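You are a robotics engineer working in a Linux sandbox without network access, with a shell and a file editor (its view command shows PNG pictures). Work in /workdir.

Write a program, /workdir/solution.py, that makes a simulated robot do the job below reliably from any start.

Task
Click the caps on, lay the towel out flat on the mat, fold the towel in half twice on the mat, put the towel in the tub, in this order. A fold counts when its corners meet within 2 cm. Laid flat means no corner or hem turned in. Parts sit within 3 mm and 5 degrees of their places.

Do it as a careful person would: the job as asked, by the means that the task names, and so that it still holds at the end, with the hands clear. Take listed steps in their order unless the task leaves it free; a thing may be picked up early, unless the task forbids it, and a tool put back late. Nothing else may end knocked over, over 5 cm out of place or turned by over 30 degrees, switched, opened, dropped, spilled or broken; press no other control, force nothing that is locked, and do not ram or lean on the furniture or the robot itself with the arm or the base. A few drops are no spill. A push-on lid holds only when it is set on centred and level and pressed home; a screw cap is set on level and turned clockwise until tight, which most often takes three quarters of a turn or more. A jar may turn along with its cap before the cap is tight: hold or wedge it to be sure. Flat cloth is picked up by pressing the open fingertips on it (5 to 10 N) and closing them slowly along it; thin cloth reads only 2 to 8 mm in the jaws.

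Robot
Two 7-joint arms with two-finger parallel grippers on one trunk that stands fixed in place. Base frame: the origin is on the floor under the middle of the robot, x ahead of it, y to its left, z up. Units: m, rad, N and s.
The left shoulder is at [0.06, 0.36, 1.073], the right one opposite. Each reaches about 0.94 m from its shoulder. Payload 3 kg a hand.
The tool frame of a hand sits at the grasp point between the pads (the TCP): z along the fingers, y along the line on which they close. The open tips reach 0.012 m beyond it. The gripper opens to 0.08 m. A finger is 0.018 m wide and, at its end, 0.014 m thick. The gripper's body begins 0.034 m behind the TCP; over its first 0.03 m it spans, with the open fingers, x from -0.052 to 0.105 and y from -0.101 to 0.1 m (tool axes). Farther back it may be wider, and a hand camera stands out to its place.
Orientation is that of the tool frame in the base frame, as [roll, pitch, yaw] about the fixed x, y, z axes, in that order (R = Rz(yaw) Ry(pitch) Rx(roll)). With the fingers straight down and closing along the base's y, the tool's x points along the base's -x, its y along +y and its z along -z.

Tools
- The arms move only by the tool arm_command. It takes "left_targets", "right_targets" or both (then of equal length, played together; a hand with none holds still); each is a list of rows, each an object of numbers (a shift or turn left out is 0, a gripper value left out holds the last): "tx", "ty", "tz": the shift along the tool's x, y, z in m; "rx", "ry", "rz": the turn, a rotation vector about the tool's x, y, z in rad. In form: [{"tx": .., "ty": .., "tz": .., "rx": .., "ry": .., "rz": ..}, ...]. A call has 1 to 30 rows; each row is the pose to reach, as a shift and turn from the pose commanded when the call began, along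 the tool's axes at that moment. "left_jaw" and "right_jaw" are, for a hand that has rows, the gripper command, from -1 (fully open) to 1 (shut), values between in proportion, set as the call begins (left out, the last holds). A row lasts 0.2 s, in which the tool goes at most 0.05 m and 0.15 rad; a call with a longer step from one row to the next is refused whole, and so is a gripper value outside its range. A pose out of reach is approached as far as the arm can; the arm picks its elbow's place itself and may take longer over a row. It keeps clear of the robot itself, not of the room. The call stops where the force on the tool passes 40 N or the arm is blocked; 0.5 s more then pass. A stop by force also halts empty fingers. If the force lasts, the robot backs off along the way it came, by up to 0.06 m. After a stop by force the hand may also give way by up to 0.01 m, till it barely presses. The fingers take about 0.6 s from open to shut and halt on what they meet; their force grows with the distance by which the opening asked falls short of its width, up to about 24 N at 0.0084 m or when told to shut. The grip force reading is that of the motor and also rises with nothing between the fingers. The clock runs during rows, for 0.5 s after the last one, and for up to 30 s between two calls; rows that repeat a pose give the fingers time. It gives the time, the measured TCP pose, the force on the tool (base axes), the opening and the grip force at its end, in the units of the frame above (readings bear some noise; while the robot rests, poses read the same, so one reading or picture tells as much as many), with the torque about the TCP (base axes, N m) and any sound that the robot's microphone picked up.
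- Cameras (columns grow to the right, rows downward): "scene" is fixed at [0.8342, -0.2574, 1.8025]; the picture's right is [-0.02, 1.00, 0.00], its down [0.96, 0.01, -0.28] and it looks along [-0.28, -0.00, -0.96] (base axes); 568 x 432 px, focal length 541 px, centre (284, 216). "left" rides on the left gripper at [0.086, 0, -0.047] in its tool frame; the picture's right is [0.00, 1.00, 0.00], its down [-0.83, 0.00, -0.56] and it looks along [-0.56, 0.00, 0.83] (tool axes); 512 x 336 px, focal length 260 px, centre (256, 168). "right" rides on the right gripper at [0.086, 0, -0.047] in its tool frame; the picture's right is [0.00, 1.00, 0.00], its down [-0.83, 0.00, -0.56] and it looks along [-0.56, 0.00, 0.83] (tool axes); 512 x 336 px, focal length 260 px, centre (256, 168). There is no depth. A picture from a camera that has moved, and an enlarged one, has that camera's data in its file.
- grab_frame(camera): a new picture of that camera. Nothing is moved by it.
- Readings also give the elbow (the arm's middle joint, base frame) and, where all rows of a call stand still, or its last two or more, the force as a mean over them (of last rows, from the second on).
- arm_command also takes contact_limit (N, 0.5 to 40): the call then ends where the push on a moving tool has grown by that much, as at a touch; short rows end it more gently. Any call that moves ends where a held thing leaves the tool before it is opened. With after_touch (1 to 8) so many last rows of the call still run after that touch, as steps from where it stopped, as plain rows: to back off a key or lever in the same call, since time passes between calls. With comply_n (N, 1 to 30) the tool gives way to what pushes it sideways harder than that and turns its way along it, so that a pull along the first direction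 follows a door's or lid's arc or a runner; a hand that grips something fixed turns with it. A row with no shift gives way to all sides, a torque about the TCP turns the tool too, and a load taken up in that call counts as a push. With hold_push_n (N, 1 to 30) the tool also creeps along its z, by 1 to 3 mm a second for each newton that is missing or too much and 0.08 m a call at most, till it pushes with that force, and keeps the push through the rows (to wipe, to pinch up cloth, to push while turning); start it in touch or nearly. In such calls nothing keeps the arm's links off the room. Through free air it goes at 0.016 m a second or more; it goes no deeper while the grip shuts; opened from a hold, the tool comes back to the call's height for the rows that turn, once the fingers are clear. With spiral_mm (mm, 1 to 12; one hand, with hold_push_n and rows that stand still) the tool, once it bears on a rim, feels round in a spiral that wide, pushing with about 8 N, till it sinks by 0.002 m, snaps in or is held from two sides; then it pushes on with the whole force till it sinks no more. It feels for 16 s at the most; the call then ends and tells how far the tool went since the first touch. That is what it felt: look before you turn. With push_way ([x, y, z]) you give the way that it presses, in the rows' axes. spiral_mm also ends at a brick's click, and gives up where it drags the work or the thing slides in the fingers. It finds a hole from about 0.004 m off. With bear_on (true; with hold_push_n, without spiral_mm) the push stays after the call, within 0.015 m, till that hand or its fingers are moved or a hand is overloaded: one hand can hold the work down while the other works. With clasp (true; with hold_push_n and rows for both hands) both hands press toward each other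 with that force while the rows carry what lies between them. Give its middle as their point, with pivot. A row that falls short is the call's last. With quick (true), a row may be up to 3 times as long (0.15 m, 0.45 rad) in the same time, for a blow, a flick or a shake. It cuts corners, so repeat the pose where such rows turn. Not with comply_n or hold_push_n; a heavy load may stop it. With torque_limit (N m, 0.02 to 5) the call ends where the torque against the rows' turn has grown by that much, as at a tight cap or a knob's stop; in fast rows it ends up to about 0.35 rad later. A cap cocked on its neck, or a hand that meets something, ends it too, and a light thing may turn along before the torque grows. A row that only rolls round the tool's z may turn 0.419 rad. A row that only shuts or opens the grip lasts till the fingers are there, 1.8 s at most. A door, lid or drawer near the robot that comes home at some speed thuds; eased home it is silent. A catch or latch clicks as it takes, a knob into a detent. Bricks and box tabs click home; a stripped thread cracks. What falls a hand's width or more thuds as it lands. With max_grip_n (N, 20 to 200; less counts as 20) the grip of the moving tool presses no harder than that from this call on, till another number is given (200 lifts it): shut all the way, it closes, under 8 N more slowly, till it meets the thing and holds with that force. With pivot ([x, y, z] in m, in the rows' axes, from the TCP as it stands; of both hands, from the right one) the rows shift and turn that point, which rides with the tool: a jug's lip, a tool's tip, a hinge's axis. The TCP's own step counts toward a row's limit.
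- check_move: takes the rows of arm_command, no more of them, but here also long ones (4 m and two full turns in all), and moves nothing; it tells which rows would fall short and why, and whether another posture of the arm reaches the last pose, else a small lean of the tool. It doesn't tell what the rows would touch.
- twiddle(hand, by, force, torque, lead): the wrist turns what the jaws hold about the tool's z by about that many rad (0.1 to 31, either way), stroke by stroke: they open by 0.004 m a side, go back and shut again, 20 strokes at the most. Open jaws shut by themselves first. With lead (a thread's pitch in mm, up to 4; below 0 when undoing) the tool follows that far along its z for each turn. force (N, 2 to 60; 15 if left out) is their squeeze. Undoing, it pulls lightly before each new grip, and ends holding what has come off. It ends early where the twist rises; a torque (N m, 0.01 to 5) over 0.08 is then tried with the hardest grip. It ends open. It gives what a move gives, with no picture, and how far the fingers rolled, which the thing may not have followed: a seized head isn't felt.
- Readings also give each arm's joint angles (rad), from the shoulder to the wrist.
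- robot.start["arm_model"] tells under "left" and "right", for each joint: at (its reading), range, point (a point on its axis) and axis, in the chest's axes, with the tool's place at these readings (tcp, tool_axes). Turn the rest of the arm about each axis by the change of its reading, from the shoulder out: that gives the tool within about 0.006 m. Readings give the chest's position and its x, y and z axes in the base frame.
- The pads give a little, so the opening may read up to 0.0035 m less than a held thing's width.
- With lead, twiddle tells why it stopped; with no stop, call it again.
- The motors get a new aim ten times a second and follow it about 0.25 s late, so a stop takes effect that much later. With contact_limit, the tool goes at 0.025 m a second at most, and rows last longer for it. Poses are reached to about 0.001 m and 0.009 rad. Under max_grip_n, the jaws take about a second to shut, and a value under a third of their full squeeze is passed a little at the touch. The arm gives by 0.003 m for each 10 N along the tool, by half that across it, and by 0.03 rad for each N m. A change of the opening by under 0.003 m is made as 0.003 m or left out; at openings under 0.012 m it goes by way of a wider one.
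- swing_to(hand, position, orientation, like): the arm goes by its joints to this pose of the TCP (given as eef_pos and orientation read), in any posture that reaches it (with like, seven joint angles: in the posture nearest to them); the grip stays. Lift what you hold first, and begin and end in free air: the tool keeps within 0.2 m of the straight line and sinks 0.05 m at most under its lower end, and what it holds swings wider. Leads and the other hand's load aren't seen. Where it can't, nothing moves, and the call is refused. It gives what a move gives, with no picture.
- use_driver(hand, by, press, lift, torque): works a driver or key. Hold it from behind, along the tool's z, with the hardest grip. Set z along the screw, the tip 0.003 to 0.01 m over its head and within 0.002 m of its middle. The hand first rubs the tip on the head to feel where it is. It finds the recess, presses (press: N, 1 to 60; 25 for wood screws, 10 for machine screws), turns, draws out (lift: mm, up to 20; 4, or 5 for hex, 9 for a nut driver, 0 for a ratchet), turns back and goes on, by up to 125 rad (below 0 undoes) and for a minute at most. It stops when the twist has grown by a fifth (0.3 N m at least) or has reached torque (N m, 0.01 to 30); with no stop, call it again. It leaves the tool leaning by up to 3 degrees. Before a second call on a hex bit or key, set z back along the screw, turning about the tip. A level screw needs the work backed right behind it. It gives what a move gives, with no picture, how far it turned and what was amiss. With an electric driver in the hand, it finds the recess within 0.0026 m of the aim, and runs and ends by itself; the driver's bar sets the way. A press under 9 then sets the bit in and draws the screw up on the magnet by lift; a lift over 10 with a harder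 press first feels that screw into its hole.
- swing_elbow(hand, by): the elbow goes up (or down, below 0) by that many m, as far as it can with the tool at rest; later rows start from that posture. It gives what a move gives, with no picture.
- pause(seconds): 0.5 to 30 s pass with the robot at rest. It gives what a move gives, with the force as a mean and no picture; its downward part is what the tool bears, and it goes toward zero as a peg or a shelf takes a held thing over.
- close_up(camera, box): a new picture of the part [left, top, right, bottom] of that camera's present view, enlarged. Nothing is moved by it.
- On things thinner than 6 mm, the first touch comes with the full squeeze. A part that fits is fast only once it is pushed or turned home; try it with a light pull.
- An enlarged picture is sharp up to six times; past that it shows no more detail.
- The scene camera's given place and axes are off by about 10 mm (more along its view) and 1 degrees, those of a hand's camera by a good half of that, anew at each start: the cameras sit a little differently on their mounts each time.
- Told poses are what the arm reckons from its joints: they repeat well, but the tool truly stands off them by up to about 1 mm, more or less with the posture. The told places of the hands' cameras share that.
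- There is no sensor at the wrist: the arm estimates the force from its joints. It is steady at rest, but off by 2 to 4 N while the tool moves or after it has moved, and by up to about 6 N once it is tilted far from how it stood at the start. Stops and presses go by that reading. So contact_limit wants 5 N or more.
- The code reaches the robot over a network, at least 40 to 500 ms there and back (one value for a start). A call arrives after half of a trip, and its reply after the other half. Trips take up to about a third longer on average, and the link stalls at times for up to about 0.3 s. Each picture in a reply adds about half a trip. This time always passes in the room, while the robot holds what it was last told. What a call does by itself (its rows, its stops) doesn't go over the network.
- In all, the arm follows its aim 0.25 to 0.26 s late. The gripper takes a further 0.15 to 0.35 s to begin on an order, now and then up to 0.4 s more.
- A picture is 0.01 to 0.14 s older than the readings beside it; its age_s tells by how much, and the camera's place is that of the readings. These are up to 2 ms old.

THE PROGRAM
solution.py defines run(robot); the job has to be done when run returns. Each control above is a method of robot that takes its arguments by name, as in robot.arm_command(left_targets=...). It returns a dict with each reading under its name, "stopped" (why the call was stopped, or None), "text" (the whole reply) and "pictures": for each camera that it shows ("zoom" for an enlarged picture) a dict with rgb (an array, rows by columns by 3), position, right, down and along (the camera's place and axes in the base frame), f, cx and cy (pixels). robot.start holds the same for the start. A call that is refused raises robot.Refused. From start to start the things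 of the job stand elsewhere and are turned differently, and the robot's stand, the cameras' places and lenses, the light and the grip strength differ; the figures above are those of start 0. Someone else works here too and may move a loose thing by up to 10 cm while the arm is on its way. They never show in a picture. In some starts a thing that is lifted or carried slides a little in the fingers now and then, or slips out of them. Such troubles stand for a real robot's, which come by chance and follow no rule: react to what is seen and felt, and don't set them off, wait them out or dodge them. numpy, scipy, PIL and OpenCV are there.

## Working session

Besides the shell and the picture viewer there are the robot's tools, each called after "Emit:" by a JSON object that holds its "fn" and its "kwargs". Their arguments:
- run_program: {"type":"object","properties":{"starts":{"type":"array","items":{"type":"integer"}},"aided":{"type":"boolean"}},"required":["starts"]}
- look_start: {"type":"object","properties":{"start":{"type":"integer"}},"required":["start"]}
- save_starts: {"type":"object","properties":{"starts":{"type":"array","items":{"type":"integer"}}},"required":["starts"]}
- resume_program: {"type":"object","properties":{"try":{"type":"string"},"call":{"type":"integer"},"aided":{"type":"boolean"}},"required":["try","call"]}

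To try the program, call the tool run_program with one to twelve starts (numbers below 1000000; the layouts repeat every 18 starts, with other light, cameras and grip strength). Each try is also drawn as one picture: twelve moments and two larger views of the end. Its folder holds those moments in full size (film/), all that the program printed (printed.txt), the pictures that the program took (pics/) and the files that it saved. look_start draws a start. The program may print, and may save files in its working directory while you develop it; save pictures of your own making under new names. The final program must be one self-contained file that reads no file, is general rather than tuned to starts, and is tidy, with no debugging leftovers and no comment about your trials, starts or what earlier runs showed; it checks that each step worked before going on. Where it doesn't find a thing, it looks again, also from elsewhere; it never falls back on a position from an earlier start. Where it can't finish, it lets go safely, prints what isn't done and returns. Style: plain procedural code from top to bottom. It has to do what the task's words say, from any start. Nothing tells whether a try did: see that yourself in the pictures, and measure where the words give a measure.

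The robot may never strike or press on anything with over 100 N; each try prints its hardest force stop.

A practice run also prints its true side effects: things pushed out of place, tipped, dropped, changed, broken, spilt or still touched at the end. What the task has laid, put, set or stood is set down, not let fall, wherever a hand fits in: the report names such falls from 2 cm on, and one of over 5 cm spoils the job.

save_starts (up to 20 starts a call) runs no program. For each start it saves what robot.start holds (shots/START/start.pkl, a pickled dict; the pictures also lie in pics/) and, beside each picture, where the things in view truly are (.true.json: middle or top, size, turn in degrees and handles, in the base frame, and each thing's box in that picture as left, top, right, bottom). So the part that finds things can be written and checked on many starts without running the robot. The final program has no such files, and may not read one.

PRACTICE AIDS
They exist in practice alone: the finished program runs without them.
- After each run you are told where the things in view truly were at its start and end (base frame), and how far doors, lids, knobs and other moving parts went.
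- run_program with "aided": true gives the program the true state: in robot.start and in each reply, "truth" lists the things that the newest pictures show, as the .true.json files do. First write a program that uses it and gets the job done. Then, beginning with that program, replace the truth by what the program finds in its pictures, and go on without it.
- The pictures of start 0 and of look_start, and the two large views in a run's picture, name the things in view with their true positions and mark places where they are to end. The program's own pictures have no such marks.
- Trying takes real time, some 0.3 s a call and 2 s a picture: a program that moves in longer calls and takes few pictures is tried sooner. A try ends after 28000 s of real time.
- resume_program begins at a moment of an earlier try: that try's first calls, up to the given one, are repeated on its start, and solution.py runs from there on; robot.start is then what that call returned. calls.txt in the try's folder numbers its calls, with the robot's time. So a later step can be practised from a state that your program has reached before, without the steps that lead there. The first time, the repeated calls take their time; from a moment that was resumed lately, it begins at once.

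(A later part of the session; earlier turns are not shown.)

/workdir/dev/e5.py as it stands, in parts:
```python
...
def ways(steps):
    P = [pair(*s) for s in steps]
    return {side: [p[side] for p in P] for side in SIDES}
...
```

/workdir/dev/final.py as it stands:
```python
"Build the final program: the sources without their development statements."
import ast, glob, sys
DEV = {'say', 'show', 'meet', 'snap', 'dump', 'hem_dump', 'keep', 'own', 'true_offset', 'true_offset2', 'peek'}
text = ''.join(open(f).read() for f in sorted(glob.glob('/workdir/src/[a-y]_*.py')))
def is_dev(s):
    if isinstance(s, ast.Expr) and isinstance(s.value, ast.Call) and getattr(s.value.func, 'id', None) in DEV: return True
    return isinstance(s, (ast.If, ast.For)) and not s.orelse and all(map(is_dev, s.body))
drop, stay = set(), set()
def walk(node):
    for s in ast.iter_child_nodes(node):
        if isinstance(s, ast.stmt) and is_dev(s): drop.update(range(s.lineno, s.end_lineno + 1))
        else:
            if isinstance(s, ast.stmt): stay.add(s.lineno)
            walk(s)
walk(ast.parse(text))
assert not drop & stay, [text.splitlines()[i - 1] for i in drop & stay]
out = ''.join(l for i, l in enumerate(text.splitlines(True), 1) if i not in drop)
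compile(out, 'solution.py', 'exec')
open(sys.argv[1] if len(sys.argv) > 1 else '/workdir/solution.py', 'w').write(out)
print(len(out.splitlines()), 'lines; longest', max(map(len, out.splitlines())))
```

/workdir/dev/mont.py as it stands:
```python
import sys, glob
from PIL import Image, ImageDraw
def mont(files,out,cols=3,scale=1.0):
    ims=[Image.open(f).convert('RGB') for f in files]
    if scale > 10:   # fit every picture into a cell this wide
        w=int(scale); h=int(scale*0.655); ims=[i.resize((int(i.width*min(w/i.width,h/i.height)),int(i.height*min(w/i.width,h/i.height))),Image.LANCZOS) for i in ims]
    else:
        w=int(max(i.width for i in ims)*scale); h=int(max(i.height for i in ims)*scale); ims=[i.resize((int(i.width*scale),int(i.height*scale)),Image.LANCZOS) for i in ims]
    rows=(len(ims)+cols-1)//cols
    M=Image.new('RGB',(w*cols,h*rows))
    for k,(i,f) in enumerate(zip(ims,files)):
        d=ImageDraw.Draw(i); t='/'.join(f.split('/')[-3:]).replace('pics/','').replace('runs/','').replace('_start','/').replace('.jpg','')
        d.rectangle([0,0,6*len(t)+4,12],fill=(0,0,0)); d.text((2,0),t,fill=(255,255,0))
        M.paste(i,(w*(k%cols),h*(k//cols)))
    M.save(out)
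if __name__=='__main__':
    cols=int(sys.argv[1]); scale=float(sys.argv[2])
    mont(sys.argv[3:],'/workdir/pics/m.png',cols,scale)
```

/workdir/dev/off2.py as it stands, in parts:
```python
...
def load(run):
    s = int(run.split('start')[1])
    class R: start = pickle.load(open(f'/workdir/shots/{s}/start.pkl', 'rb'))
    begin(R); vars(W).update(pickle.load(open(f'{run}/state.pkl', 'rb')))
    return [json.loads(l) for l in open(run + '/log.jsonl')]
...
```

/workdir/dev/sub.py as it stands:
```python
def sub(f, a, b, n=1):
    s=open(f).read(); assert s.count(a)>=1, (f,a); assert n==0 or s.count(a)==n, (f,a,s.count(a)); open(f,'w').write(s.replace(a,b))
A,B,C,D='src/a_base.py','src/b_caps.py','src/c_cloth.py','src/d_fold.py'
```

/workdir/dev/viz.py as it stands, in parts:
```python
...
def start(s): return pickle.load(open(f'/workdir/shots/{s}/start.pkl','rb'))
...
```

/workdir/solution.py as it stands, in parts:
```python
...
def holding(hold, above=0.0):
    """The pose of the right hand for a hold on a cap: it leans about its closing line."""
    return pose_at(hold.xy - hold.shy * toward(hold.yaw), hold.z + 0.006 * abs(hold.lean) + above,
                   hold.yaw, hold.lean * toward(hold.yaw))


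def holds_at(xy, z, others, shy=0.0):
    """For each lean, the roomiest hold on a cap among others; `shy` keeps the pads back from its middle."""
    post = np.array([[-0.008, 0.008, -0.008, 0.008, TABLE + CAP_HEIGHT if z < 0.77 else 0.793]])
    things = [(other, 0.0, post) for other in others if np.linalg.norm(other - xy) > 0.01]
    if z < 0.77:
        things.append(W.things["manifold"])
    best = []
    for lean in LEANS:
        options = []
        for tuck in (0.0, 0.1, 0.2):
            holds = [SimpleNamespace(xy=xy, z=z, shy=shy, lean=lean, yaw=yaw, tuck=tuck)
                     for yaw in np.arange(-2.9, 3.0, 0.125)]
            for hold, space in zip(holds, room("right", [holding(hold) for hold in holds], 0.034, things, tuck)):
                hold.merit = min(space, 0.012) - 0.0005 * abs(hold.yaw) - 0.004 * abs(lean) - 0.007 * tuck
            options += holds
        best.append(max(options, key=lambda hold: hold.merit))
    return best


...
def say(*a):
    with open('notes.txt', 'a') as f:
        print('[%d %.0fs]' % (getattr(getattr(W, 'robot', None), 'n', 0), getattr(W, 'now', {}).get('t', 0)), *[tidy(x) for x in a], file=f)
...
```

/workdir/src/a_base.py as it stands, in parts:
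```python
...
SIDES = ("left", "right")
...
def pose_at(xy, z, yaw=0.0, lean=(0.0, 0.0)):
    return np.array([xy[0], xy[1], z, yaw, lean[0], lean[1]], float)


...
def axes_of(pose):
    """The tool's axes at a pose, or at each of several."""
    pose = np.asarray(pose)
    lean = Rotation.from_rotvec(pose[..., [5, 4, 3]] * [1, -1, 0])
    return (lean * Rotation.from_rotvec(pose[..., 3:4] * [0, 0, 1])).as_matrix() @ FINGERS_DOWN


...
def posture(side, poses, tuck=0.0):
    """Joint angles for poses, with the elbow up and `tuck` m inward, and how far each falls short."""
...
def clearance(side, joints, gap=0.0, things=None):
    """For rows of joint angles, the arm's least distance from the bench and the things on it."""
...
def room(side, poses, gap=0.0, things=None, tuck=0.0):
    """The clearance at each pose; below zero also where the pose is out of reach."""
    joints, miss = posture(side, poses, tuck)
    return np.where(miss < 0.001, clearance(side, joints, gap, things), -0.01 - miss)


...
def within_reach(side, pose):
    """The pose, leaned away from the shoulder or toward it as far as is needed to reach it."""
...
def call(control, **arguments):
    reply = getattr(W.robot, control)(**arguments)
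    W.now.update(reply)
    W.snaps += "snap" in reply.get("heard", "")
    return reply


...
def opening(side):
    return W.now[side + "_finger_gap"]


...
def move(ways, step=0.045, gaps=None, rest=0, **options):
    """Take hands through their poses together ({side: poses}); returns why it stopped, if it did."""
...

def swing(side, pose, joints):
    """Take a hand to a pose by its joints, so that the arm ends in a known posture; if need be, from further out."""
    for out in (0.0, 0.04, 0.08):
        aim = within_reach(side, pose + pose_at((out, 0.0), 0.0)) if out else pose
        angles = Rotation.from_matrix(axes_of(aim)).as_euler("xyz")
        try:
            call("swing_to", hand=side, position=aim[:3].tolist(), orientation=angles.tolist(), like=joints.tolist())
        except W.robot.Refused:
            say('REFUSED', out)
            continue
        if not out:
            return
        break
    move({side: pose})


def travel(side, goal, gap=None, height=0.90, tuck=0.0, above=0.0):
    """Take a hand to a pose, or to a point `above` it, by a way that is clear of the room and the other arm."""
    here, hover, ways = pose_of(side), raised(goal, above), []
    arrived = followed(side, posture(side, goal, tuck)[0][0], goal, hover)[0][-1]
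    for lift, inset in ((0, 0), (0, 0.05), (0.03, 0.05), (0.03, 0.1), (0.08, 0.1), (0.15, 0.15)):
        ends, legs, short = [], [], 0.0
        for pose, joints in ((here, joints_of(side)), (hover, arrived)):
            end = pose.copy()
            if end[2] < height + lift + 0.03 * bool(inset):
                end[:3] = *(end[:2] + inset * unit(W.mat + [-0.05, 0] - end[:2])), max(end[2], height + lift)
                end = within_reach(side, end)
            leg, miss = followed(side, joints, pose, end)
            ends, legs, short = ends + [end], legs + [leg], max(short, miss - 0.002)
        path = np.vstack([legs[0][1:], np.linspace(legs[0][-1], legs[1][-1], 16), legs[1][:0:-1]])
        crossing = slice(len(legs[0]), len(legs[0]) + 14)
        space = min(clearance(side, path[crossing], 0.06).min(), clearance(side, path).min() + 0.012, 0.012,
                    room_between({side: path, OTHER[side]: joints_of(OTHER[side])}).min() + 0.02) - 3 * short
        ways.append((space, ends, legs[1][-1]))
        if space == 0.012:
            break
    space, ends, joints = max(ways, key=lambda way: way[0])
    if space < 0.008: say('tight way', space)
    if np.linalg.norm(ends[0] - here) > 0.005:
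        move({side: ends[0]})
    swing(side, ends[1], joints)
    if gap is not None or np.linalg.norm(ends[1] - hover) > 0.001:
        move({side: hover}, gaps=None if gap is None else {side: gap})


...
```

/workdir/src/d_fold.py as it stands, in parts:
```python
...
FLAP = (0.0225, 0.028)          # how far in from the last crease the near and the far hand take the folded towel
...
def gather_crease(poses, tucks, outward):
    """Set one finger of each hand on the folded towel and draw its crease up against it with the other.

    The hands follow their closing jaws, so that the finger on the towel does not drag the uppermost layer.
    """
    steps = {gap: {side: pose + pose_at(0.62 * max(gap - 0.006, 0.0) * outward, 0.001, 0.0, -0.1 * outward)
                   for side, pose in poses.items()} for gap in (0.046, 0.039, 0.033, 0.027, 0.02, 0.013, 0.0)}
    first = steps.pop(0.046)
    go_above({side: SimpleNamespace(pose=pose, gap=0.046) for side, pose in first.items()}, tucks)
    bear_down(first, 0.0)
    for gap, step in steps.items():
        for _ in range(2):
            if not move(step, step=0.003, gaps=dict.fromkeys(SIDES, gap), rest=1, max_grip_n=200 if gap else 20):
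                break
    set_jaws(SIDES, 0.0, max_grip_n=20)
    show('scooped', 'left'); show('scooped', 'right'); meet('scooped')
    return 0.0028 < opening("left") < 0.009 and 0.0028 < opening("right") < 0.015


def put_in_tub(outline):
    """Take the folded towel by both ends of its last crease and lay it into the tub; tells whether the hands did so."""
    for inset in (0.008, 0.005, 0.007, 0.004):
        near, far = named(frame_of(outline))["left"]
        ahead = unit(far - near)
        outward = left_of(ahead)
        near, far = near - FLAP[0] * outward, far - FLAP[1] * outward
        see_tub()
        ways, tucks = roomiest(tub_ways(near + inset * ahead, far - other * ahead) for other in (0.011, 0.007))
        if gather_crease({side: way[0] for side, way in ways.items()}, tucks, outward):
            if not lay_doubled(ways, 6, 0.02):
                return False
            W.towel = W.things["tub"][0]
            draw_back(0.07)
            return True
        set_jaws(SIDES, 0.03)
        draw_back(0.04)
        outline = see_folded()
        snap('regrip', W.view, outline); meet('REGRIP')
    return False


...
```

```bash
cd /workdir; sed -n '469,512p;573,640p;763,802p' src/c_cloth.py; ls runs/096_start128/ | head -60; python3 dev/mont.py 4 480 $(ls runs/096_start128/s*letgo*.jpg | head -8)
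```

```text
def laying(first, last, length):
    """Points (xy, z, part of the way) on which a hand draws cloth that hangs by a length out on the bench."""
    return [(first + gone * (last - first), TOUCH + 0.008 + left * length, 1 - left)
            for gone, left in ((0.0, 1.0), (0.38, 0.7), (0.64, 0.35), (0.88, 0.05), (1.0, 0.0))]


# ---------------------------------------------------------------- spreading the towel

def lane():
    """How far to the left of the mat's middle the towel lies clear of the manifold and within the left hand's reach."""
    middle, yaw, _ = W.things["manifold"]
    edge = middle[1] + 0.075 * abs(np.sin(yaw)) + 0.02 * abs(np.cos(yaw))
    beyond = np.linalg.norm(W.mat + [0.13, 0.145] - SHOULDER["left"][:2]) - 0.85
    return float(np.clip(max(edge + 0.008 + TOWEL_SIDE / 2 - W.mat[1], beyond), 0.0, 0.033))


def one_hand_way(side, grip, first, last):
    """From a grip up till the towel hangs over `first` (to the fifth pose), and down onto the bench toward `last`."""
    pose, turn = grip.pose, wrap(heading(last - first) - heading(-grip.corner.inward))
    yaw = in_yaw_range(side, last, pose[3] + turn)
    steps = [(pose[:2] + 0.03 * unit(W.towel - pose[:2]), 0.82, pose[3]), (W.towel, 1.0, (pose[3] + yaw) / 2),
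             (W.towel, 1.16, yaw), (first, 1.16, yaw)] + [(xy, z, yaw) for xy, z, _ in laying(first, last, 0.38)]
    return [pose] + [holding_pose(side, *step) for step in steps]


def hang_by_one(corners, keep, grips_of):
    """Hang the towel from the first corner that can be had and draw it out; the left hand may `keep` its hold."""
    lines = W.mat + [((-0.14, -0.09), (0.12, 0.27)), ((-0.12, -0.02), (0.13, 0.33)), ((-0.02, -0.03), (0.12, 0.38)),
                     ((0.12, 0.28), (-0.14, -0.07))]
    for corner, side in itertools.product(corners, SIDES):
        park(OTHER[side])
        grips = sorted(grips_of(side, corner)[:6], key=lambda grip: np.cos(grip.pose[3] - heading(corner.inward)) < 0)
        for line, grip in itertools.product(lines, grips):
            way = one_hand_way(side, grip, *line)
            if way_room({side: way}, {side: posture(side, grip.pose)[0][0]}) > 0.001:
                snap('one', W.view, None, [corner.xy])
                if not pinch(side, grip):
                    break
                if carry({side: way[1:5]}, rest=3) and carry({side: way[5:]}, step=0.035):
                    W.towel, W.head = line.mean(0), line[1]
                    if not keep or side == "right" or line[1, 1] < line[0, 1]:
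                        let_go(side)
                return

def hem_pairs(outline, corners, rather_far=False):
    """The best pairs of corners (for the left and the right hand) at the ends of a hem."""
    pairs = []
    for a, b in itertools.product([held_corner(outline)] if holds_cloth("left") else corners, corners):
        span, angle = np.linalg.norm(a.xy - b.xy), abs(wrap(heading(a.xy - b.xy) - np.pi / 2))
        off = (outline - b.xy) @ left_of(unit(a.xy - b.xy))
        bulge, blunt = min(off.max(), -off.min()), max(a.angle, 1.7) + max(b.angle, 1.7) - 3.4
        if 0.2 + 0.04 * holds_cloth("left") < span < 0.315 and bulge < 0.03 and blunt < 0.9 and angle < 2.0:
            far = off.mean() > 0
            merit = a.square + b.square - 30 * max(abs(span - 0.288) - 0.012, 0.0) - 30 * bulge - blunt - 0.25 * angle
            merit += 0.8 * (far == rather_far and angle < 0.8)
            pairs.append(SimpleNamespace(left=a, right=b, far=far, merit=merit))
    return sorted(pairs, key=lambda pair: -pair.merit)[:3]


def held_corner(outline):
    held = pose_of("left")[:2]
    inward = unit(outline.mean(0) - held)
    return SimpleNamespace(xy=held - BITE * inward, inward=inward, angle=1.0, square=0.5)


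def beside_corner(outline, corner):
    """Grips for the right hand on the far hem beside a corner: hung from there, the upper layer ends in a corner."""
    along = unit(corner.inward - left_of(corner.inward))
    for reach, inset in itertools.product((0.075, 0.065, 0.055), (0.02, 0.026)):
        xy = corner.xy + reach * along + inset * left_of(along)
        tips = (tuple(xy + way * 0.032 * along) for way in (-1, 1))
        if min(cv2.pointPolygonTest(np.float32(outline), tip, True) for tip in tips) > 0.007:
            return hem_grips("right", xy, along)
    return []


def hang_by_two(options, styles, length=None):
    """Hang the towel from one of each hand's grips and draw it down onto the mat; tells whether the hands could try.

    Between two corners it is first stretched to their `length`. If it comes to lie doubled, the left hand holds on.
    """
    if holds_cloth("left"):
        pose = pose_of("left")
        options["left"] = [SimpleNamespace(pose=pose, corner=SimpleNamespace(inward=toward(pose[3] + W.twist["left"])))]
    plan = plan_hands(options, styles, two_hand_ways)
    say('pair', [len(o) for o in options.values()], plan and ([g.pose[3] for g in plan[0].values()], plan[1]['right'], plan[2]))
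    if plan is None:
        return False
    grips, tucks, style = plan
    snap('two', W.view, None, [g.pose[:2] for g in grips.values()])
    park("right")
    if not ((holds_cloth("left") or pinch("left", grips["left"])) and pinch("right", grips["right"], tucks["right"])):
        return True
    W.towel, W.leading = W.mat + [0.0, style.y], int(style.x[1] > 0)
    if not carry({side: way[1:5] for side, way in two_hand_ways(grips, style).items()}):
        return True
    if length and all(W.at_tip.values()):
        stretch(length)
    span, options = apart({side: pose_of(side) for side in SIDES}) - 0.002, []
    say('hang %.3f' % span)
    for style in [style] + styles:
        ways = {side: [pose_of(side)] + way[5:] for side, way in two_hand_ways(grips, style, span).items()}
        options.append((min(way_room(ways, {side: joints_of(side) for side in SIDES}), 0.001), ways))
        if options[-1][0] == 0.001:
            break
    space, ways = max(options, key=lambda option: option[0])
    if space < 0.001 or len(options) > 1: say('lay', space, style)
    if (carry({side: way[1] for side, way in ways.items()}, rest=3)
            and carry({side: way[2:] for side, way in ways.items()}, step=0.03)):
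        let_go(*(SIDES if style.back else ["right"]))
    return True

def next_hang(outline, last):
    """With one corner of the towel in the left hand, take the next step toward a hem; returns its name, or None."""
    corners, held = corners_of(outline), pose_of("left")[:2]
    pairs, tail = hem_pairs(outline, corners), max(corners, key=lambda corner: np.linalg.norm(corner.xy - held))
    say('tail', np.linalg.norm(tail.xy - held), tail.square, cover_of(outline), len(pairs))
    if last == "tips":      # two corners lie on each other: the upper one is pushed back
        apexes = ({"right": presses_at("right", pair.right.xy + 0.025 * pair.right.inward, 0.065 * pair.right.inward)}
                  for pair in pairs)
        snap('apex', W.view, outline)
        return "bared" if any(stroke(options, -0.0005) for options in apexes) else None
    if any(hang_by_hem(pair) for pair in pairs
           if last != "one" or (pair.right.square > 0.3 and cover_of(outline) > 0.55)):
        return "hem"
    if last != "one" or np.linalg.norm(tail.xy - held) < 0.335:
        return None
    ends = [tail]
    if tail.square <= 0.1:
        ends = [SimpleNamespace(xy=end.xy - end.tucked * end.inward, inward=end.inward)
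                for end in tucked_corners(outline) if np.linalg.norm(end.xy - tail.xy) < 0.04]
    if any(hang_by_two({"right": beside_corner(outline, end)}, doubling_styles(0.2)) for end in ends[:1]):
        return "aslant"
    return "tips" if hang_by_two({"right": grips_at("right", tail)}, doubling_styles(0.235), 0.41) else None


def likely_corners(outline, last):
    """The outline's points, first those likeliest to be corners of the towel, and whether one may be a clean corner.

    That is the far end of a towel drawn out by one hand. In a heap it is a square corner without wrinkles.
    """
    corners = corners_of(outline)
    if last == "one":
        corners.sort(key=lambda corner: -np.sqrt(corner.square) - 20 * np.linalg.norm(corner.xy - W.head))
        return corners, True
    if not any(corner.square > 0.3 and is_smooth(corner.xy, 0.04) for corner in corners):
        for tucked in tucked_corners(outline)[:1]:
            return sorted(corners, key=lambda corner: np.linalg.norm(corner.xy - tucked.xy)), False
    return sorted(corners, key=lambda corner: 0.2 * abs(corner.angle - 1.57) - np.sqrt(corner.square)
                  - 0.5 * is_smooth(corner.xy, 0.04) - 4 * np.linalg.norm(corner.xy - W.towel)), True


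calls.txt
film
film.png
log.jsonl
notes.txt
pics
printed.txt
s01_one.jpg
s02_two.jpg
s03_apex.jpg
s04_one.jpg
s05_letgo.jpg
s06_one.jpg
s07_two.jpg
s08_apex.jpg
s09_letgo.jpg
s10_one.jpg
s11_two.jpg
s12_letgo.jpg
s13_one.jpg
s14_one.jpg
s15_letgo.jpg
s16_one.jpg
s17_letgo.jpg
s18_one.jpg
s19_letgo.jpg
s20_one.jpg
s21_letgo.jpg
s22_one.jpg
s23_two.jpg
s24_letgo.jpg
s25_one.jpg
s26_letgo.jpg
solution.py
state.pkl
```

View /workdir/pics/m.png

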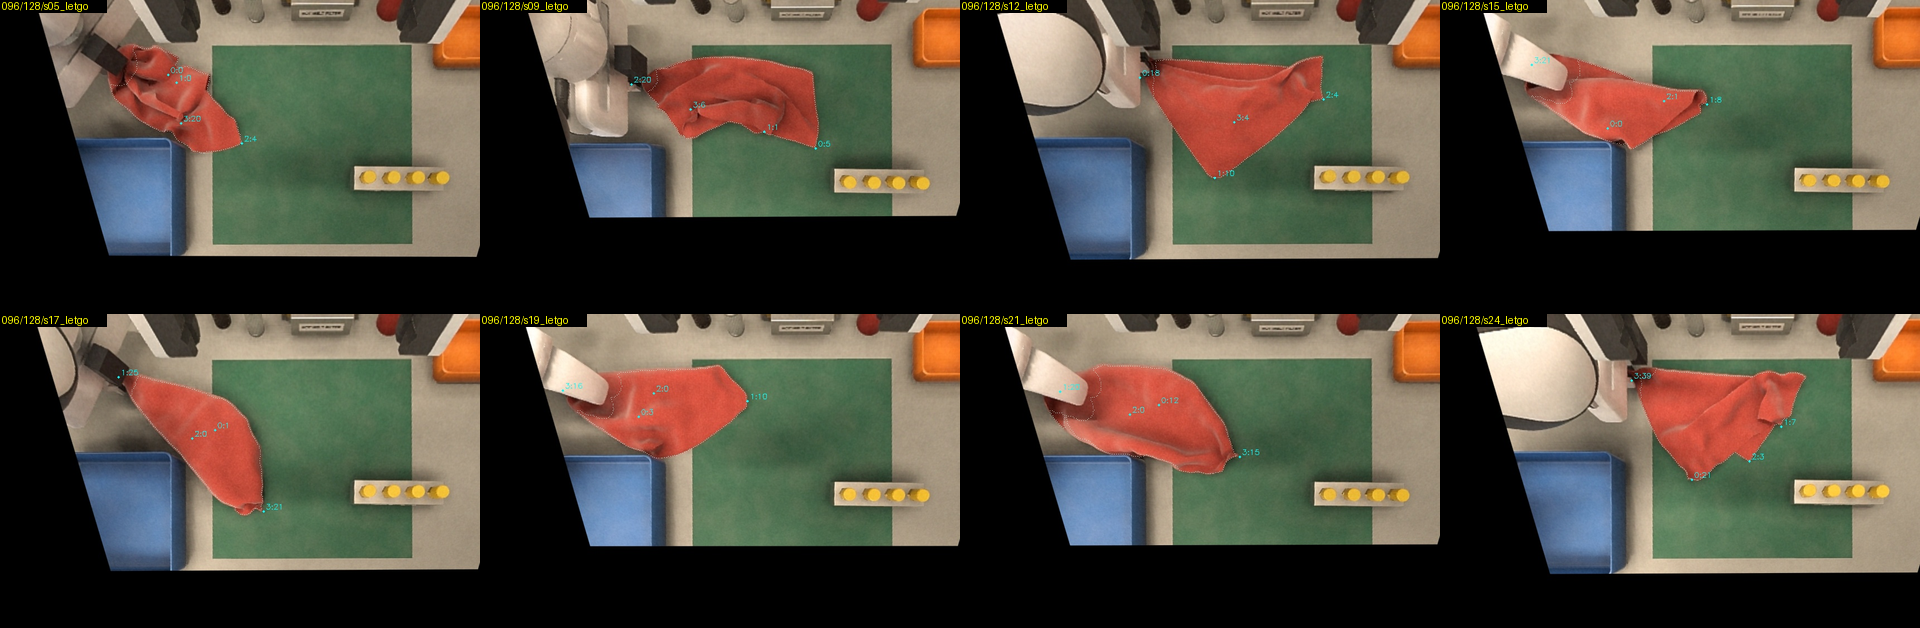

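```bash
cd /workdir; cat > /tmp/e2.py <<'EOF'
exec(open('dev/sub.py').read())
sub(B, '''            for hold, space in zip(holds, room("right", [holding(hold) for hold in holds], 0.034, things, tuck)):
                hold.merit = min(space, 0.012) - 0.0005 * abs(hold.yaw) - 0.004 * abs(lean) - 0.007 * tuck
''', '''            joints, miss = posture("right", [holding(hold) for hold in holds], tuck)
            spaces = np.where(miss < 0.001, np.minimum(clearance("right", joints, 0.034, things), 0.012), -0.01 - miss)
            spaces -= 0.03 * np.maximum(0.05 - joints[:, 5], 0)         # a wrist bent backward flips as the hand rises
            for hold, space in zip(holds, spaces):
                hold.merit = space - 0.0005 * abs(hold.yaw) - 0.004 * abs(lean) - 0.007 * tuck
''')
old=open('src/a_base.py').read()
old=old[old.index('def swing(side'):old.index('def travel(side')]
new='''def swing(side, pose, joints):
    """Take a hand to a pose by its joints, so that the arm ends in a known posture; if need be, from further out."""
    known = {"like": joints.tolist()}
    for out, wish in ((0.0, known), (0.04, known), (0.08, known), (0.04, {})):
        aim = within_reach(side, pose + pose_at((out, 0.0), 0.0)) if out else pose
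        angles = Rotation.from_matrix(axes_of(aim)).as_euler("xyz")
        try:
            call("swing_to", hand=side, position=aim[:3].tolist(), orientation=angles.tolist(), **wish)
        except W.robot.Refused:
            say('REFUSED', out)
            continue
        if not out:
            return
        break
    move({side: pose})


'''
sub(A, old, new)
EOF
cp solution.py /tmp/old.py; python3 /tmp/e2.py; python3 dev/final.py; cp solution.py /tmp/new.py
cat > /tmp/t2.py <<'EOF'
import pickle,glob,json,sys,numpy as np
from types import SimpleNamespace as N
g={}
exec(open(sys.argv[1]).read(),g)
W=g['W']
for s in range(18,36):
    st=pickle.load(open(f'shots/{s}/start.pkl','rb')); W.robot=N(start=st)
    th={}
    caps=[]
    for f in glob.glob(f'shots/{s}/pics/*.true.json'):
        for t in json.load(open(f))['things']:
            if t['name']=='yellow port cap':
                if all(np.linalg.norm(np.array(t['centre'][:2])-c)>0.005 for c in caps): caps.append(np.array(t['centre'][:2]))
            elif t['name']=='mat': W.mat=np.array(t['top'][:2])
            elif t['name']=='glue manifold': th=t
    if not th: print(s,'no manifold'); continue
    mid,yaw=np.array(th['centre'][:2]),np.radians(th['yaw'])
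    W.things={'manifold':(mid,yaw,g['MANIFOLD'])}
    allp=mid+np.outer(g['PORT_PLACES'],g['toward'](yaw)); ports=sorted(allp,key=lambda p:p[1])
    out=[]
    for _ in range(8):
        if not ports or not caps: break
        sets=g['holds_at'](ports[0],g['CAP_SEATED'],allp)
        enough=min(0.003,max(h.merit for h in sets)-0.002)
        pairs=[p for c in caps for p in zip(g['holds_at'](c,g['CAP_HOLD'],caps),sets)]
        t,se=max(pairs,key=lambda p:min(p[0].merit,p[1].merit)+0.1*p[0].merit)
        hem=[c for c in caps if abs(c-W.mat).max()>0.13]
        j=lambda h:g['posture']('right',g['holding'](h),h.tuck)[0][0][5]
        if not hem or (t.merit>0.002 and se.merit>enough):
            out.append('P%.0f/%.0f j%.2f/%.2f'%(t.merit*1e3,se.merit*1e3,j(t),j(se))); ports.pop(0); caps=[c for c in caps if c is not t.xy]
        else:
            t=max((h for c in hem for shy in (0,0.004) for h in g['holds_at'](c,g['CAP_HOLD']+0.004,caps,shy)),key=lambda h:h.merit)
            out.append('A%.0f j%.2f'%(t.merit*1e3,j(t))); caps=[c for c in caps if c is not t.xy]
            spots=[W.mat+(x,y) for x in (0,-.08,.06) for y in (-.08,-.03,.02)]
            caps.append(max(spots,key=lambda xy:min(0.14,*np.linalg.norm(np.array([*caps,*allp])-xy,axis=1))))
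    print(s%18,*out,sep=' | ',flush=True)
EOF
export OMP_NUM_THREADS=1 OPENBLAS_NUM_THREADS=1; (timeout 45 python3 /tmp/t2.py /tmp/old.py > /tmp/o.txt &  timeout 45 python3 /tmp/t2.py /tmp/new.py > /tmp/n.txt; wait); cat /tmp/o.txt; echo; cat /tmp/n.txt
```

```text
1929 lines; longest 120
0 | P12/12 j0.14/0.59 | P12/12 j0.64/0.52 | P11/12 j0.17/0.45 | A-6 j0.41 | P12/12 j0.44/0.38
1 | P12/11 j0.22/0.52 | P12/11 j0.03/0.44 | P12/11 j-0.06/0.43 | P11/11 j0.04/0.43
2 | P12/12 j0.36/0.24 | P11/11 j-0.28/0.05 | P10/11 j0.26/0.07 | P7/12 j0.21/0.20
3 | P12/11 j0.15/0.49 | P12/11 j-0.04/0.41 | P12/11 j0.13/0.40 | P12/11 j0.42/0.40
4 | P11/11 j-0.16/0.27 | P12/11 j0.22/0.47 | P10/10 j-0.21/0.01 | P10/10 j-0.31/0.49
5 | P12/12 j-0.04/0.49 | P12/12 j-0.00/0.43 | P12/12 j0.10/0.36 | P12/12 j0.16/0.30
6 | P11/12 j0.18/0.36 | P10/11 j-0.34/-0.03 | A3 j0.46 | P12/12 j0.19/0.43 | A2 j0.57 | P12/12 j0.19/0.47
7 | P11/11 j-0.18/0.48 | P12/11 j0.28/0.61 | P12/12 j0.25/0.60 | P11/12 j0.40/0.59

0 | P12/12 j0.14/0.59 | P12/12 j0.64/0.52 | P11/12 j0.17/0.45 | A-6 j0.41 | P12/12 j0.44/0.38
1 | P12/11 j0.22/0.52 | P11/11 j0.03/0.44 | P11/11 j0.04/0.43 | P11/11 j0.04/0.43
2 | P12/12 j0.36/0.24 | P10/11 j0.26/0.05 | P9/11 j0.21/0.07 | P7/12 j0.21/0.20
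3 | P12/11 j0.15/0.49 | P12/11 j0.13/0.41 | P12/11 j0.42/0.40 | P11/11 j0.06/0.40
4 | P11/11 j0.09/0.27 | P12/11 j0.06/0.47 | P10/10 j0.07/0.08 | P9/10 j0.04/0.49
5 | P12/12 j0.10/0.49 | P12/12 j0.16/0.43 | P11/12 j0.06/0.36 | P11/12 j0.09/0.30
6 | P11/12 j0.18/0.36 | P7/11 j0.31/0.15 | A3 j0.46 | P12/12 j0.19/0.43 | A2 j0.57 | P12/12 j0.19/0.47
7 | P11/11 j0.09/0.48 | P12/11 j0.14/0.61 | P12/12 j0.28/0.60 | P12/12 j0.25/0.59
```

```bash
cd /workdir; cat > /tmp/e3.py <<'EOF'
exec(open('dev/sub.py').read())
sub(D, '''    return 0.0028 < opening("left") < 0.009 and 0.0028 < opening("right") < 0.015
''', '')
sub(D, '''    for inset in (0.008, 0.005, 0.007, 0.004):
''', '''    flaps = np.array(FLAP)
    for inset in (0.008, 0.005, 0.007, 0.004):
''')
sub(D, 'near - FLAP[0] * outward, far - FLAP[1] * outward', 'near - flaps[0] * outward, far - flaps[1] * outward')
sub(D, '''        if gather_crease({side: way[0] for side, way in ways.items()}, tucks, outward):
''', '''        gather_crease({side: way[0] for side, way in ways.items()}, tucks, outward)
        too_thin = np.array([opening(side) < 0.0028 for side in SIDES])     # the inner layer is not in the fingers
        flaps += 0.003 * too_thin
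        if not too_thin.any() and opening("left") < 0.009 and opening("right") < 0.015:
''')
EOF
python3 /tmp/e3.py; grep -v "POSTURE" runs/096_start130/notes.txt | cut -c1-170 | tail -42; sed -n '/^def flatness/,/^def next_hang/p' src/c_cloth.py; grep -n "def true_offset" -A8 dev/*.py | head -30; ls runs/096_start130/*.jpg | tail -12
```

```text
[262 503s] offset r 3.4 len 296.0
[266 508s] ODD row 1 (right hand): the force on the tool passed its limit at 40 
[267 511s] ridge 2.5 l z3.1 F3.4 gap0.4 
[267 511s] ridge 2.5 r z3.2 F3.3 gap0.0 
[271 523s] ridge 3.5 l z3.4 F0.3 gap0.8 
[271 523s] ridge 3.5 r z3.0 F3.3 gap2.3 
[275 531s] ridge 4.5 l z2.9 F6.7 gap2.3 
[276 535s] hung MAX297 -139,-122,33 -128,-117,37 -132,175,33 -144,171,34
[277 538s] laid MAX294 -101,-122,3 -99,-117,2 -71,171,2 -90,166,2
[293 567s] STRIP 0.1516 0.2977 0.9148
[293 567s] FOLD1 MAX295 -101,-122,3 -99,-117,2 -71,172,2 -90,166,2
[293 567s] FAILED
[307 590s] pinch R [ 0. -2.] 0 lean0.0 r z3.3 F7.9 gap2.0 
[320 618s] SEEN 0.374 [170. 117. 294. 335.] [ 13.  11. 100.  46.] bow 58.5 off 297
[328 641s] pinch X [-1. -2.] 0 lean0.0 l z1.3 F-1.1 gap2.3 
[331 653s] did one
[334 658s] tail 0.3585 0.02945 0.3243 1
[334 658s] pair (20,1) ((1.965,-1.903),0,<x=(-0.12,0.11) y=0.07 lean=0 turned=F back=0 length=0.235 slack=0>)
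[342 679s] pinch X [-4.  4.] 0 lean0.0 r z3.8 F3.5 gap3.9 
[345 686s] hang 0.392
[349 695s] did tips
[353 702s] tail 0.3949 2.729e-08 0.2785 2
[358 714s] stroke r y0.2 l0.0 g0 s65 F[-4. -2.  6.]
[359 716s] did bared
[363 721s] tail 0.3899 2.272e-05 0.313 2
[363 721s] pair (1,9) ((-1.564,0.5075),0,<x=(0.165,-0.155) y=0 lean=0 turned=T back=1 length=0.265 slack=0.01>)
[371 738s] pinch X [1. 3.] 0 lean0.0 r z1.3 F1.7 gap2.3 
[376 748s] hang 0.269
[380 761s] did hem
[389 777s] SEEN 0.906 [254. 296. 283. 279.] [0. 0. 0. 0.] bow 14.7 off 173
[396 791s] ODD row 3 (right hand): the force on the tool passed its limit at 40 
[399 796s] ODD row 11 (right hand): the force on the tool passed its limit at 4 
[400 800s] ODD row 3 (right hand): the force on the tool passed its limit at 40 
[401 803s] stroke l y-3.2 l0.6 g0 s41 F[-1. -1.  3.] r y0.7 l0.0 g16 s7 F[-4. -0. 10.]
[419 832s] SEEN 0.975 [279. 295. 299. 272.] [0. 0. 0. 0.] bow 12.9 off 165
[428 854s] stroke l y-0.9 l0.0 g16 s7 F[-1.  0.  1.] r y-1.1 l0.4 g16 s23 F[-6.  7. 15.]
[443 877s] SEEN 0.973 [277. 297. 296. 275.] [0. 0. 0. 0.] bow 12.1 off 166
[452 896s] stroke l y-3.2 l0.6 g0 s6 F[ 1. -2.  0.] r y0.7 l0.0 g16 s8 F[4. 2. 6.]
[467 920s] SEEN 0.973 [277. 297. 298. 273.] [0. 0. 0. 0.] bow 13.6 off 168
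[476 942s] stroke l y-0.9 l0.1 g16 s1 F[ 2. -1.  4.] r y1.9 l0.0 g16 s15 F[-2.  0.  3.]
[494 972s] SEEN 0.973 [279. 296. 298. 272.] [0. 0. 0. 0.] bow 13.3 off 167
[497 979s] UNFINISHED cap
def flatness(outline):
    """An outline's frame and cover, and how far its sides, corners and hems are from those of the flat towel."""
    ends = named(frame_of(outline))
    frame = np.stack([ends[side] for side in SIDES])
    sides = np.concatenate([np.linalg.norm(np.diff(frame, axis=axis), axis=-1).ravel() for axis in (0, 1)])
    ring = np.float32(frame.reshape(4, 2)[[0, 1, 3, 2]])
    say('SEEN %.3f' % cover_of(outline), (sides * 1000).round(), np.round([1000 * missing_tip(outline, c) for c in frame.reshape(4, 2)]), 'bow %.1f' % (1000 * max(abs(cv2.pointPolygonTest(ring, point, True)) for point in outline[::4].tolist())), 'off %d' % (1000 * abs(frame - W.mat).max()))
    return SimpleNamespace(frame=frame, cover=cover_of(outline), off=abs(frame - W.mat).max(),
                           sides=abs(sides - TOWEL_SIDE - 0.003).max(),
                           tips=np.array([[missing_tip(outline, corner) for corner in row] for row in frame]),
                           hems=max(abs(cv2.pointPolygonTest(ring, point, True)) for point in outline[::4].tolist()))


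def mend_corner(outline, seen):
    """Unroll the corner of which most is missing and draw its tip out again; tells whether the hands could.

    The first stroke, begun just beyond a tip that is turned under, bares it. The second lays any tip flat.
    """
    corner, missing = seen.frame.reshape(4, 2)[seen.tips.argmax()], seen.tips.max()
    inward, edge = unit(seen.frame.mean((0, 1)) - corner), outline[np.linalg.norm(outline - corner, axis=1).argmin()]
    snap('unroll', W.view, None, [edge]); say('unroll', missing); own('before')
    if not slide(edge + (max(missing, 0.014) + 0.012) * inward, (2 * missing + 0.012) * inward):
        return False
    outline = see_towel()
    tip = outline[np.argmin(np.where(abs((outline - edge) @ left_of(inward)) < 0.02, outline @ inward, np.inf))]
    snap('drawout', W.view, None, [tip, corner]); own('unrolled')
    return slide(tip + max(0.009, missing / 2) * inward, edge - missing * inward - tip)


def draw_to_middle(seen):
    """Draw the spread towel toward the mat's middle by a leading corner on each side; tells whether the hands could."""
    middle, goal, options = seen.frame.mean((0, 1)), W.mat + [-0.005, lane()], {}
    for side, corners in zip(SIDES, seen.frame):
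        corner = corners[np.argmax(corners @ (goal - middle))]
        shift = goal + np.sign(corner - middle) * (TOWEL_SIDE / 2 + 0.002) - corner
        options[side] = presses_at(side, corner + 0.022 * unit(middle - corner), shift)
    say('TO MIDDLE', goal - middle)
    return stroke(options, 0.0015)


def smooth_out(outline):
    """Draw the diagonals of a spread towel taut in turn while that helps; returns its outline and if it lies flat."""
    flaws, k, mends, shifts = [], None, 0, 0
    while True:
        seen = flatness(outline)
        if seen.cover < 0.8 or seen.sides > (0.065 if mends else 0.045) or seen.tips.max() > 0.08 or seen.off > 0.22:
            return outline, False
        if seen.tips.max() > (0.008 if len(flaws) > 1 else 0.02):
            if mends > 2 or not mend_corner(outline, seen):
                return outline, False
            outline, flaws, k, mends = see_towel(), flaws and [np.inf], None, mends + 1
            own('mended')
            continue
        if seen.off > 0.186 + lane() / 3 and seen.cover > 0.96 and len(flaws) > 1 and shifts < 2:
            shifts += 1
            if draw_to_middle(seen):
                outline, flaws = see_towel(), [np.inf]
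                continue
        snap('flat', W.view, outline, seen.frame.reshape(-1, 2))
        doubt = 0.6 + 0.2 * max(len(flaws), 2)      # a size that no stroke changes may be an error of the cameras
        flaws.append(max((1.02 - seen.cover) / 0.03 / doubt, seen.sides / 0.011 / doubt, seen.tips.max() / 0.008,
                         seen.hems / 0.01, (seen.off - 0.172 - lane() / 3) / 0.012 / doubt))
        if len(flaws) > 2 and flaws[-1] < 1:
            return outline, True
        if len(flaws) > 7 or (len(flaws) > 3 and flaws[-1] > min(flaws[:-2]) - 0.1):
            return outline, False
        inward = np.where(seen.tips > 0.008, 2 * seen.tips, 0.0)
        if len(flaws) < 3:
            inward[:, W.leading] = np.maximum(inward[:, W.leading], 0.007)
        lefts, rights = seen.frame
        k = int(np.argmin(np.linalg.norm(lefts - rights[::-1], axis=1))) if k is None else 1 - k
        spare = 0.018 * (seen.off > 0.178)
        if not draw_apart(outline, lefts[k], rights[1 - k], (inward[0, k], inward[1, 1 - k]), spare):
            return outline, False
        outline = see_towel()


def next_hang(outline, last):
dev/zm.py:12:def true_offset(side, grip):
dev/zm.py-13-    if not thing('towel'): return
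dev/zm.py-14-    C = true_corners()[:, :2]; C = C[np.argsort(C[:, 1] * INWARD[side])[:2]]; C = C[np.argsort(C[:, 0])]
dev/zm.py-15-    say('offset', side[0], '%.1f' % (1000 * (grip.pose[:2] - C.mean(0)) @ unit(C[1] - C[0])), 'len %.1f' % (1000 * np.linalg.norm(C[1] - C[0])))
dev/zm.py:16:def true_offset2(grips):
dev/zm.py-17-    if not thing('towel'): return
dev/zm.py-18-    C = true_corners()[:, :2]; C = C[np.argsort(C[:, 1])]; a, b = C[:2].mean(0), C[2:].mean(0)
dev/zm.py-19-    say('offset2', *['%.1f' % (1000 * (g.pose[:2] - (a + b) / 2) @ unit(b - a)) for g in grips.values()])
runs/096_start130/s08_flat.jpg
runs/096_start130/s09_strip.jpg
runs/096_start130/s10_one.jpg
runs/096_start130/s11_one.jpg
runs/096_start130/s12_two.jpg
runs/096_start130/s13_apex.jpg
runs/096_start130/s14_two.jpg
runs/096_start130/s15_flat.jpg
runs/096_start130/s16_flat.jpg
runs/096_start130/s17_flat.jpg
runs/096_start130/s18_flat.jpg
runs/096_start130/s19_flat.jpg
```

```bash
cd /workdir; grep -v "POSTURE" runs/096_start133/notes.txt | cut -c1-110 | grep -v "pinch\|ridge\|lay \|hang " | tail -75; python3 dev/mont.py 5 380 $(ls runs/096_start133/s*.jpg | head -20)
```

```text
[89 139s] CAPS 4
[90 139s] tub [-0.098  0.321] 0.01628 ([-0.1    0.324])
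[100 151s] SEEN 0.267 [130. 126. 174. 204.] [20. 10.  0. 22.] bow 19.3 off 472
[112 176s] did one
[120 189s] SEEN 0.552 [238. 246. 253. 260.] [82. 41.  0.  2.] bow 81.0 off 383
[120 189s] pair (8,9) None
[120 189s] pair (10,10) None
[120 189s] pair (9,10) None
[138 260s] did one
[141 263s] tail 0.3706 0.6425 0.5124 1
[141 263s] pair (2,1) ((1.602,-2.2),0,<x=(-0.1,0.14) y=0.08 lean=0 turned=F back=0 length=0.2 slack=0>)
[157 301s] did aslant
[161 307s] tail 0.3336 0.05921 0.5003 1
[161 307s] pair (1,10) None
[163 340s] did None
[171 350s] SEEN 0.503 [131. 367. 249. 220.] [ 0.  0. 59.  0.] bow 53.4 off 251
[182 377s] did one
[185 381s] tail 0.3991 0.0004312 0.3244 1
[185 381s] pair (20,1) ((1.103,-2.194),0,<x=(-0.12,0.11) y=0.07 lean=0 turned=F back=0 length=0.235 slack=0>)
[199 412s] did tips
[203 418s] tail 0.3948 4.935e-07 0.4731 1
[208 427s] stroke r y0.6 l0.0 g0 s65 F[-3. -2.  7.]
[209 428s] did bared
[211 429s] ODD ght hand): the held thing left the tool; the commanded pose is n 
[213 432s] tail 0.3736 1.921e-08 0.3093 0
[215 435s] did None
[223 445s] SEEN 0.313 [432. 353. 136.  89.] [111.   0.  50.   0.] bow 58.5 off 360
[235 476s] did one
[238 480s] tail 0.3444 1.525e-06 0.2862 0
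[238 480s] pair (20,1) ((1.496,-3.555),0,<x=(-0.1,0.14) y=0.08 lean=0 turned=F back=0 length=0.235 slack=0>)
[252 508s] did tips
[256 514s] tail 0.3417 3.431e-12 0.4267 1
[256 514s] NO STROKE (15)
[258 517s] did None
[266 528s] SEEN 0.447 [193. 406. 275. 182.] [  5.  38. 127.   0.] bow 88.4 off 306
[277 555s] did one
[280 558s] tail 0.3233 0.0008676 0.2422 1
[282 561s] did None
[290 571s] SEEN 0.246 [107.  82. 256. 353.] [44. 11.  0. 27.] bow 39.4 off 282
[302 603s] did one
[305 606s] tail 0.3848 0.0001659 0.3267 1
[305 606s] pair (10,1) ((2.496,-2.198),0,<x=(-0.1,0.14) y=0.08 lean=0 turned=F back=0 length=0.235 slack=0>)
[320 636s] did tips
[324 644s] tail 0.3951 0.02253 0.3829 1
[324 644s] NO STROKE (15)
[326 647s] did None
[337 661s] SEEN 0.407 [296. 426. 159. 192.] [126.   0.  35.   0.] bow 75.0 off 309
[351 692s] did one
[358 700s] SEEN 0.363 [156. 111. 244. 363.] [ 5. 35.  0.  0.] bow 26.1 off 315
[371 734s] did one
[374 737s] tail 0.3357 3.269e-08 0.271 0
[374 737s] pair (19,1) ((1.187,-3.365),0,<x=(-0.1,0.14) y=0.08 lean=0 turned=F back=0 length=0.235 slack=0>)
[388 766s] did tips
[392 772s] tail 0.3336 1.899e-08 0.4127 0
[394 774s] did None
[402 786s] SEEN 0.428 [11135.   491. 10631.   186.] [10741.   110.   129.     0.] bow 86.1 off 10991
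[413 812s] did one
[416 815s] tail 0.344 2.908e-11 0.2483 0
[416 815s] pair (20,1) ((0.6356,-2.191),0,<x=(-0.1,0.14) y=0.08 lean=0 turned=F back=0 length=0.235 slack=0>)
[433 848s] did tips
[437 854s] tail 0.3332 7.458e-09 0.3509 2
[437 854s] NO STROKE (16)
[442 864s] stroke r y-0.0 l0.0 g0 s65 F[4. 1. 3.]
[443 866s] did bared
[447 870s] tail 0.1893 7.459e-07 0.2638 0
[449 873s] did None
[457 883s] SEEN 0.299 [145. 229. 178. 106.] [ 3.  0. 23. 25.] bow 55.3 off 273
[469 916s] did one
[472 920s] tail 0.3202 0.1119 0.3313 1
[474 923s] did None
[482 933s] SEEN 0.370 [120. 149. 335. 275.] [ 0. 18. 28. 70.] bow 57.0 off 348
[494 965s] did one
[497 969s] tail 0.3331 0.3927 0.4057 1
[499 972s] did None
[505 979s] UNFINISHED cap
```

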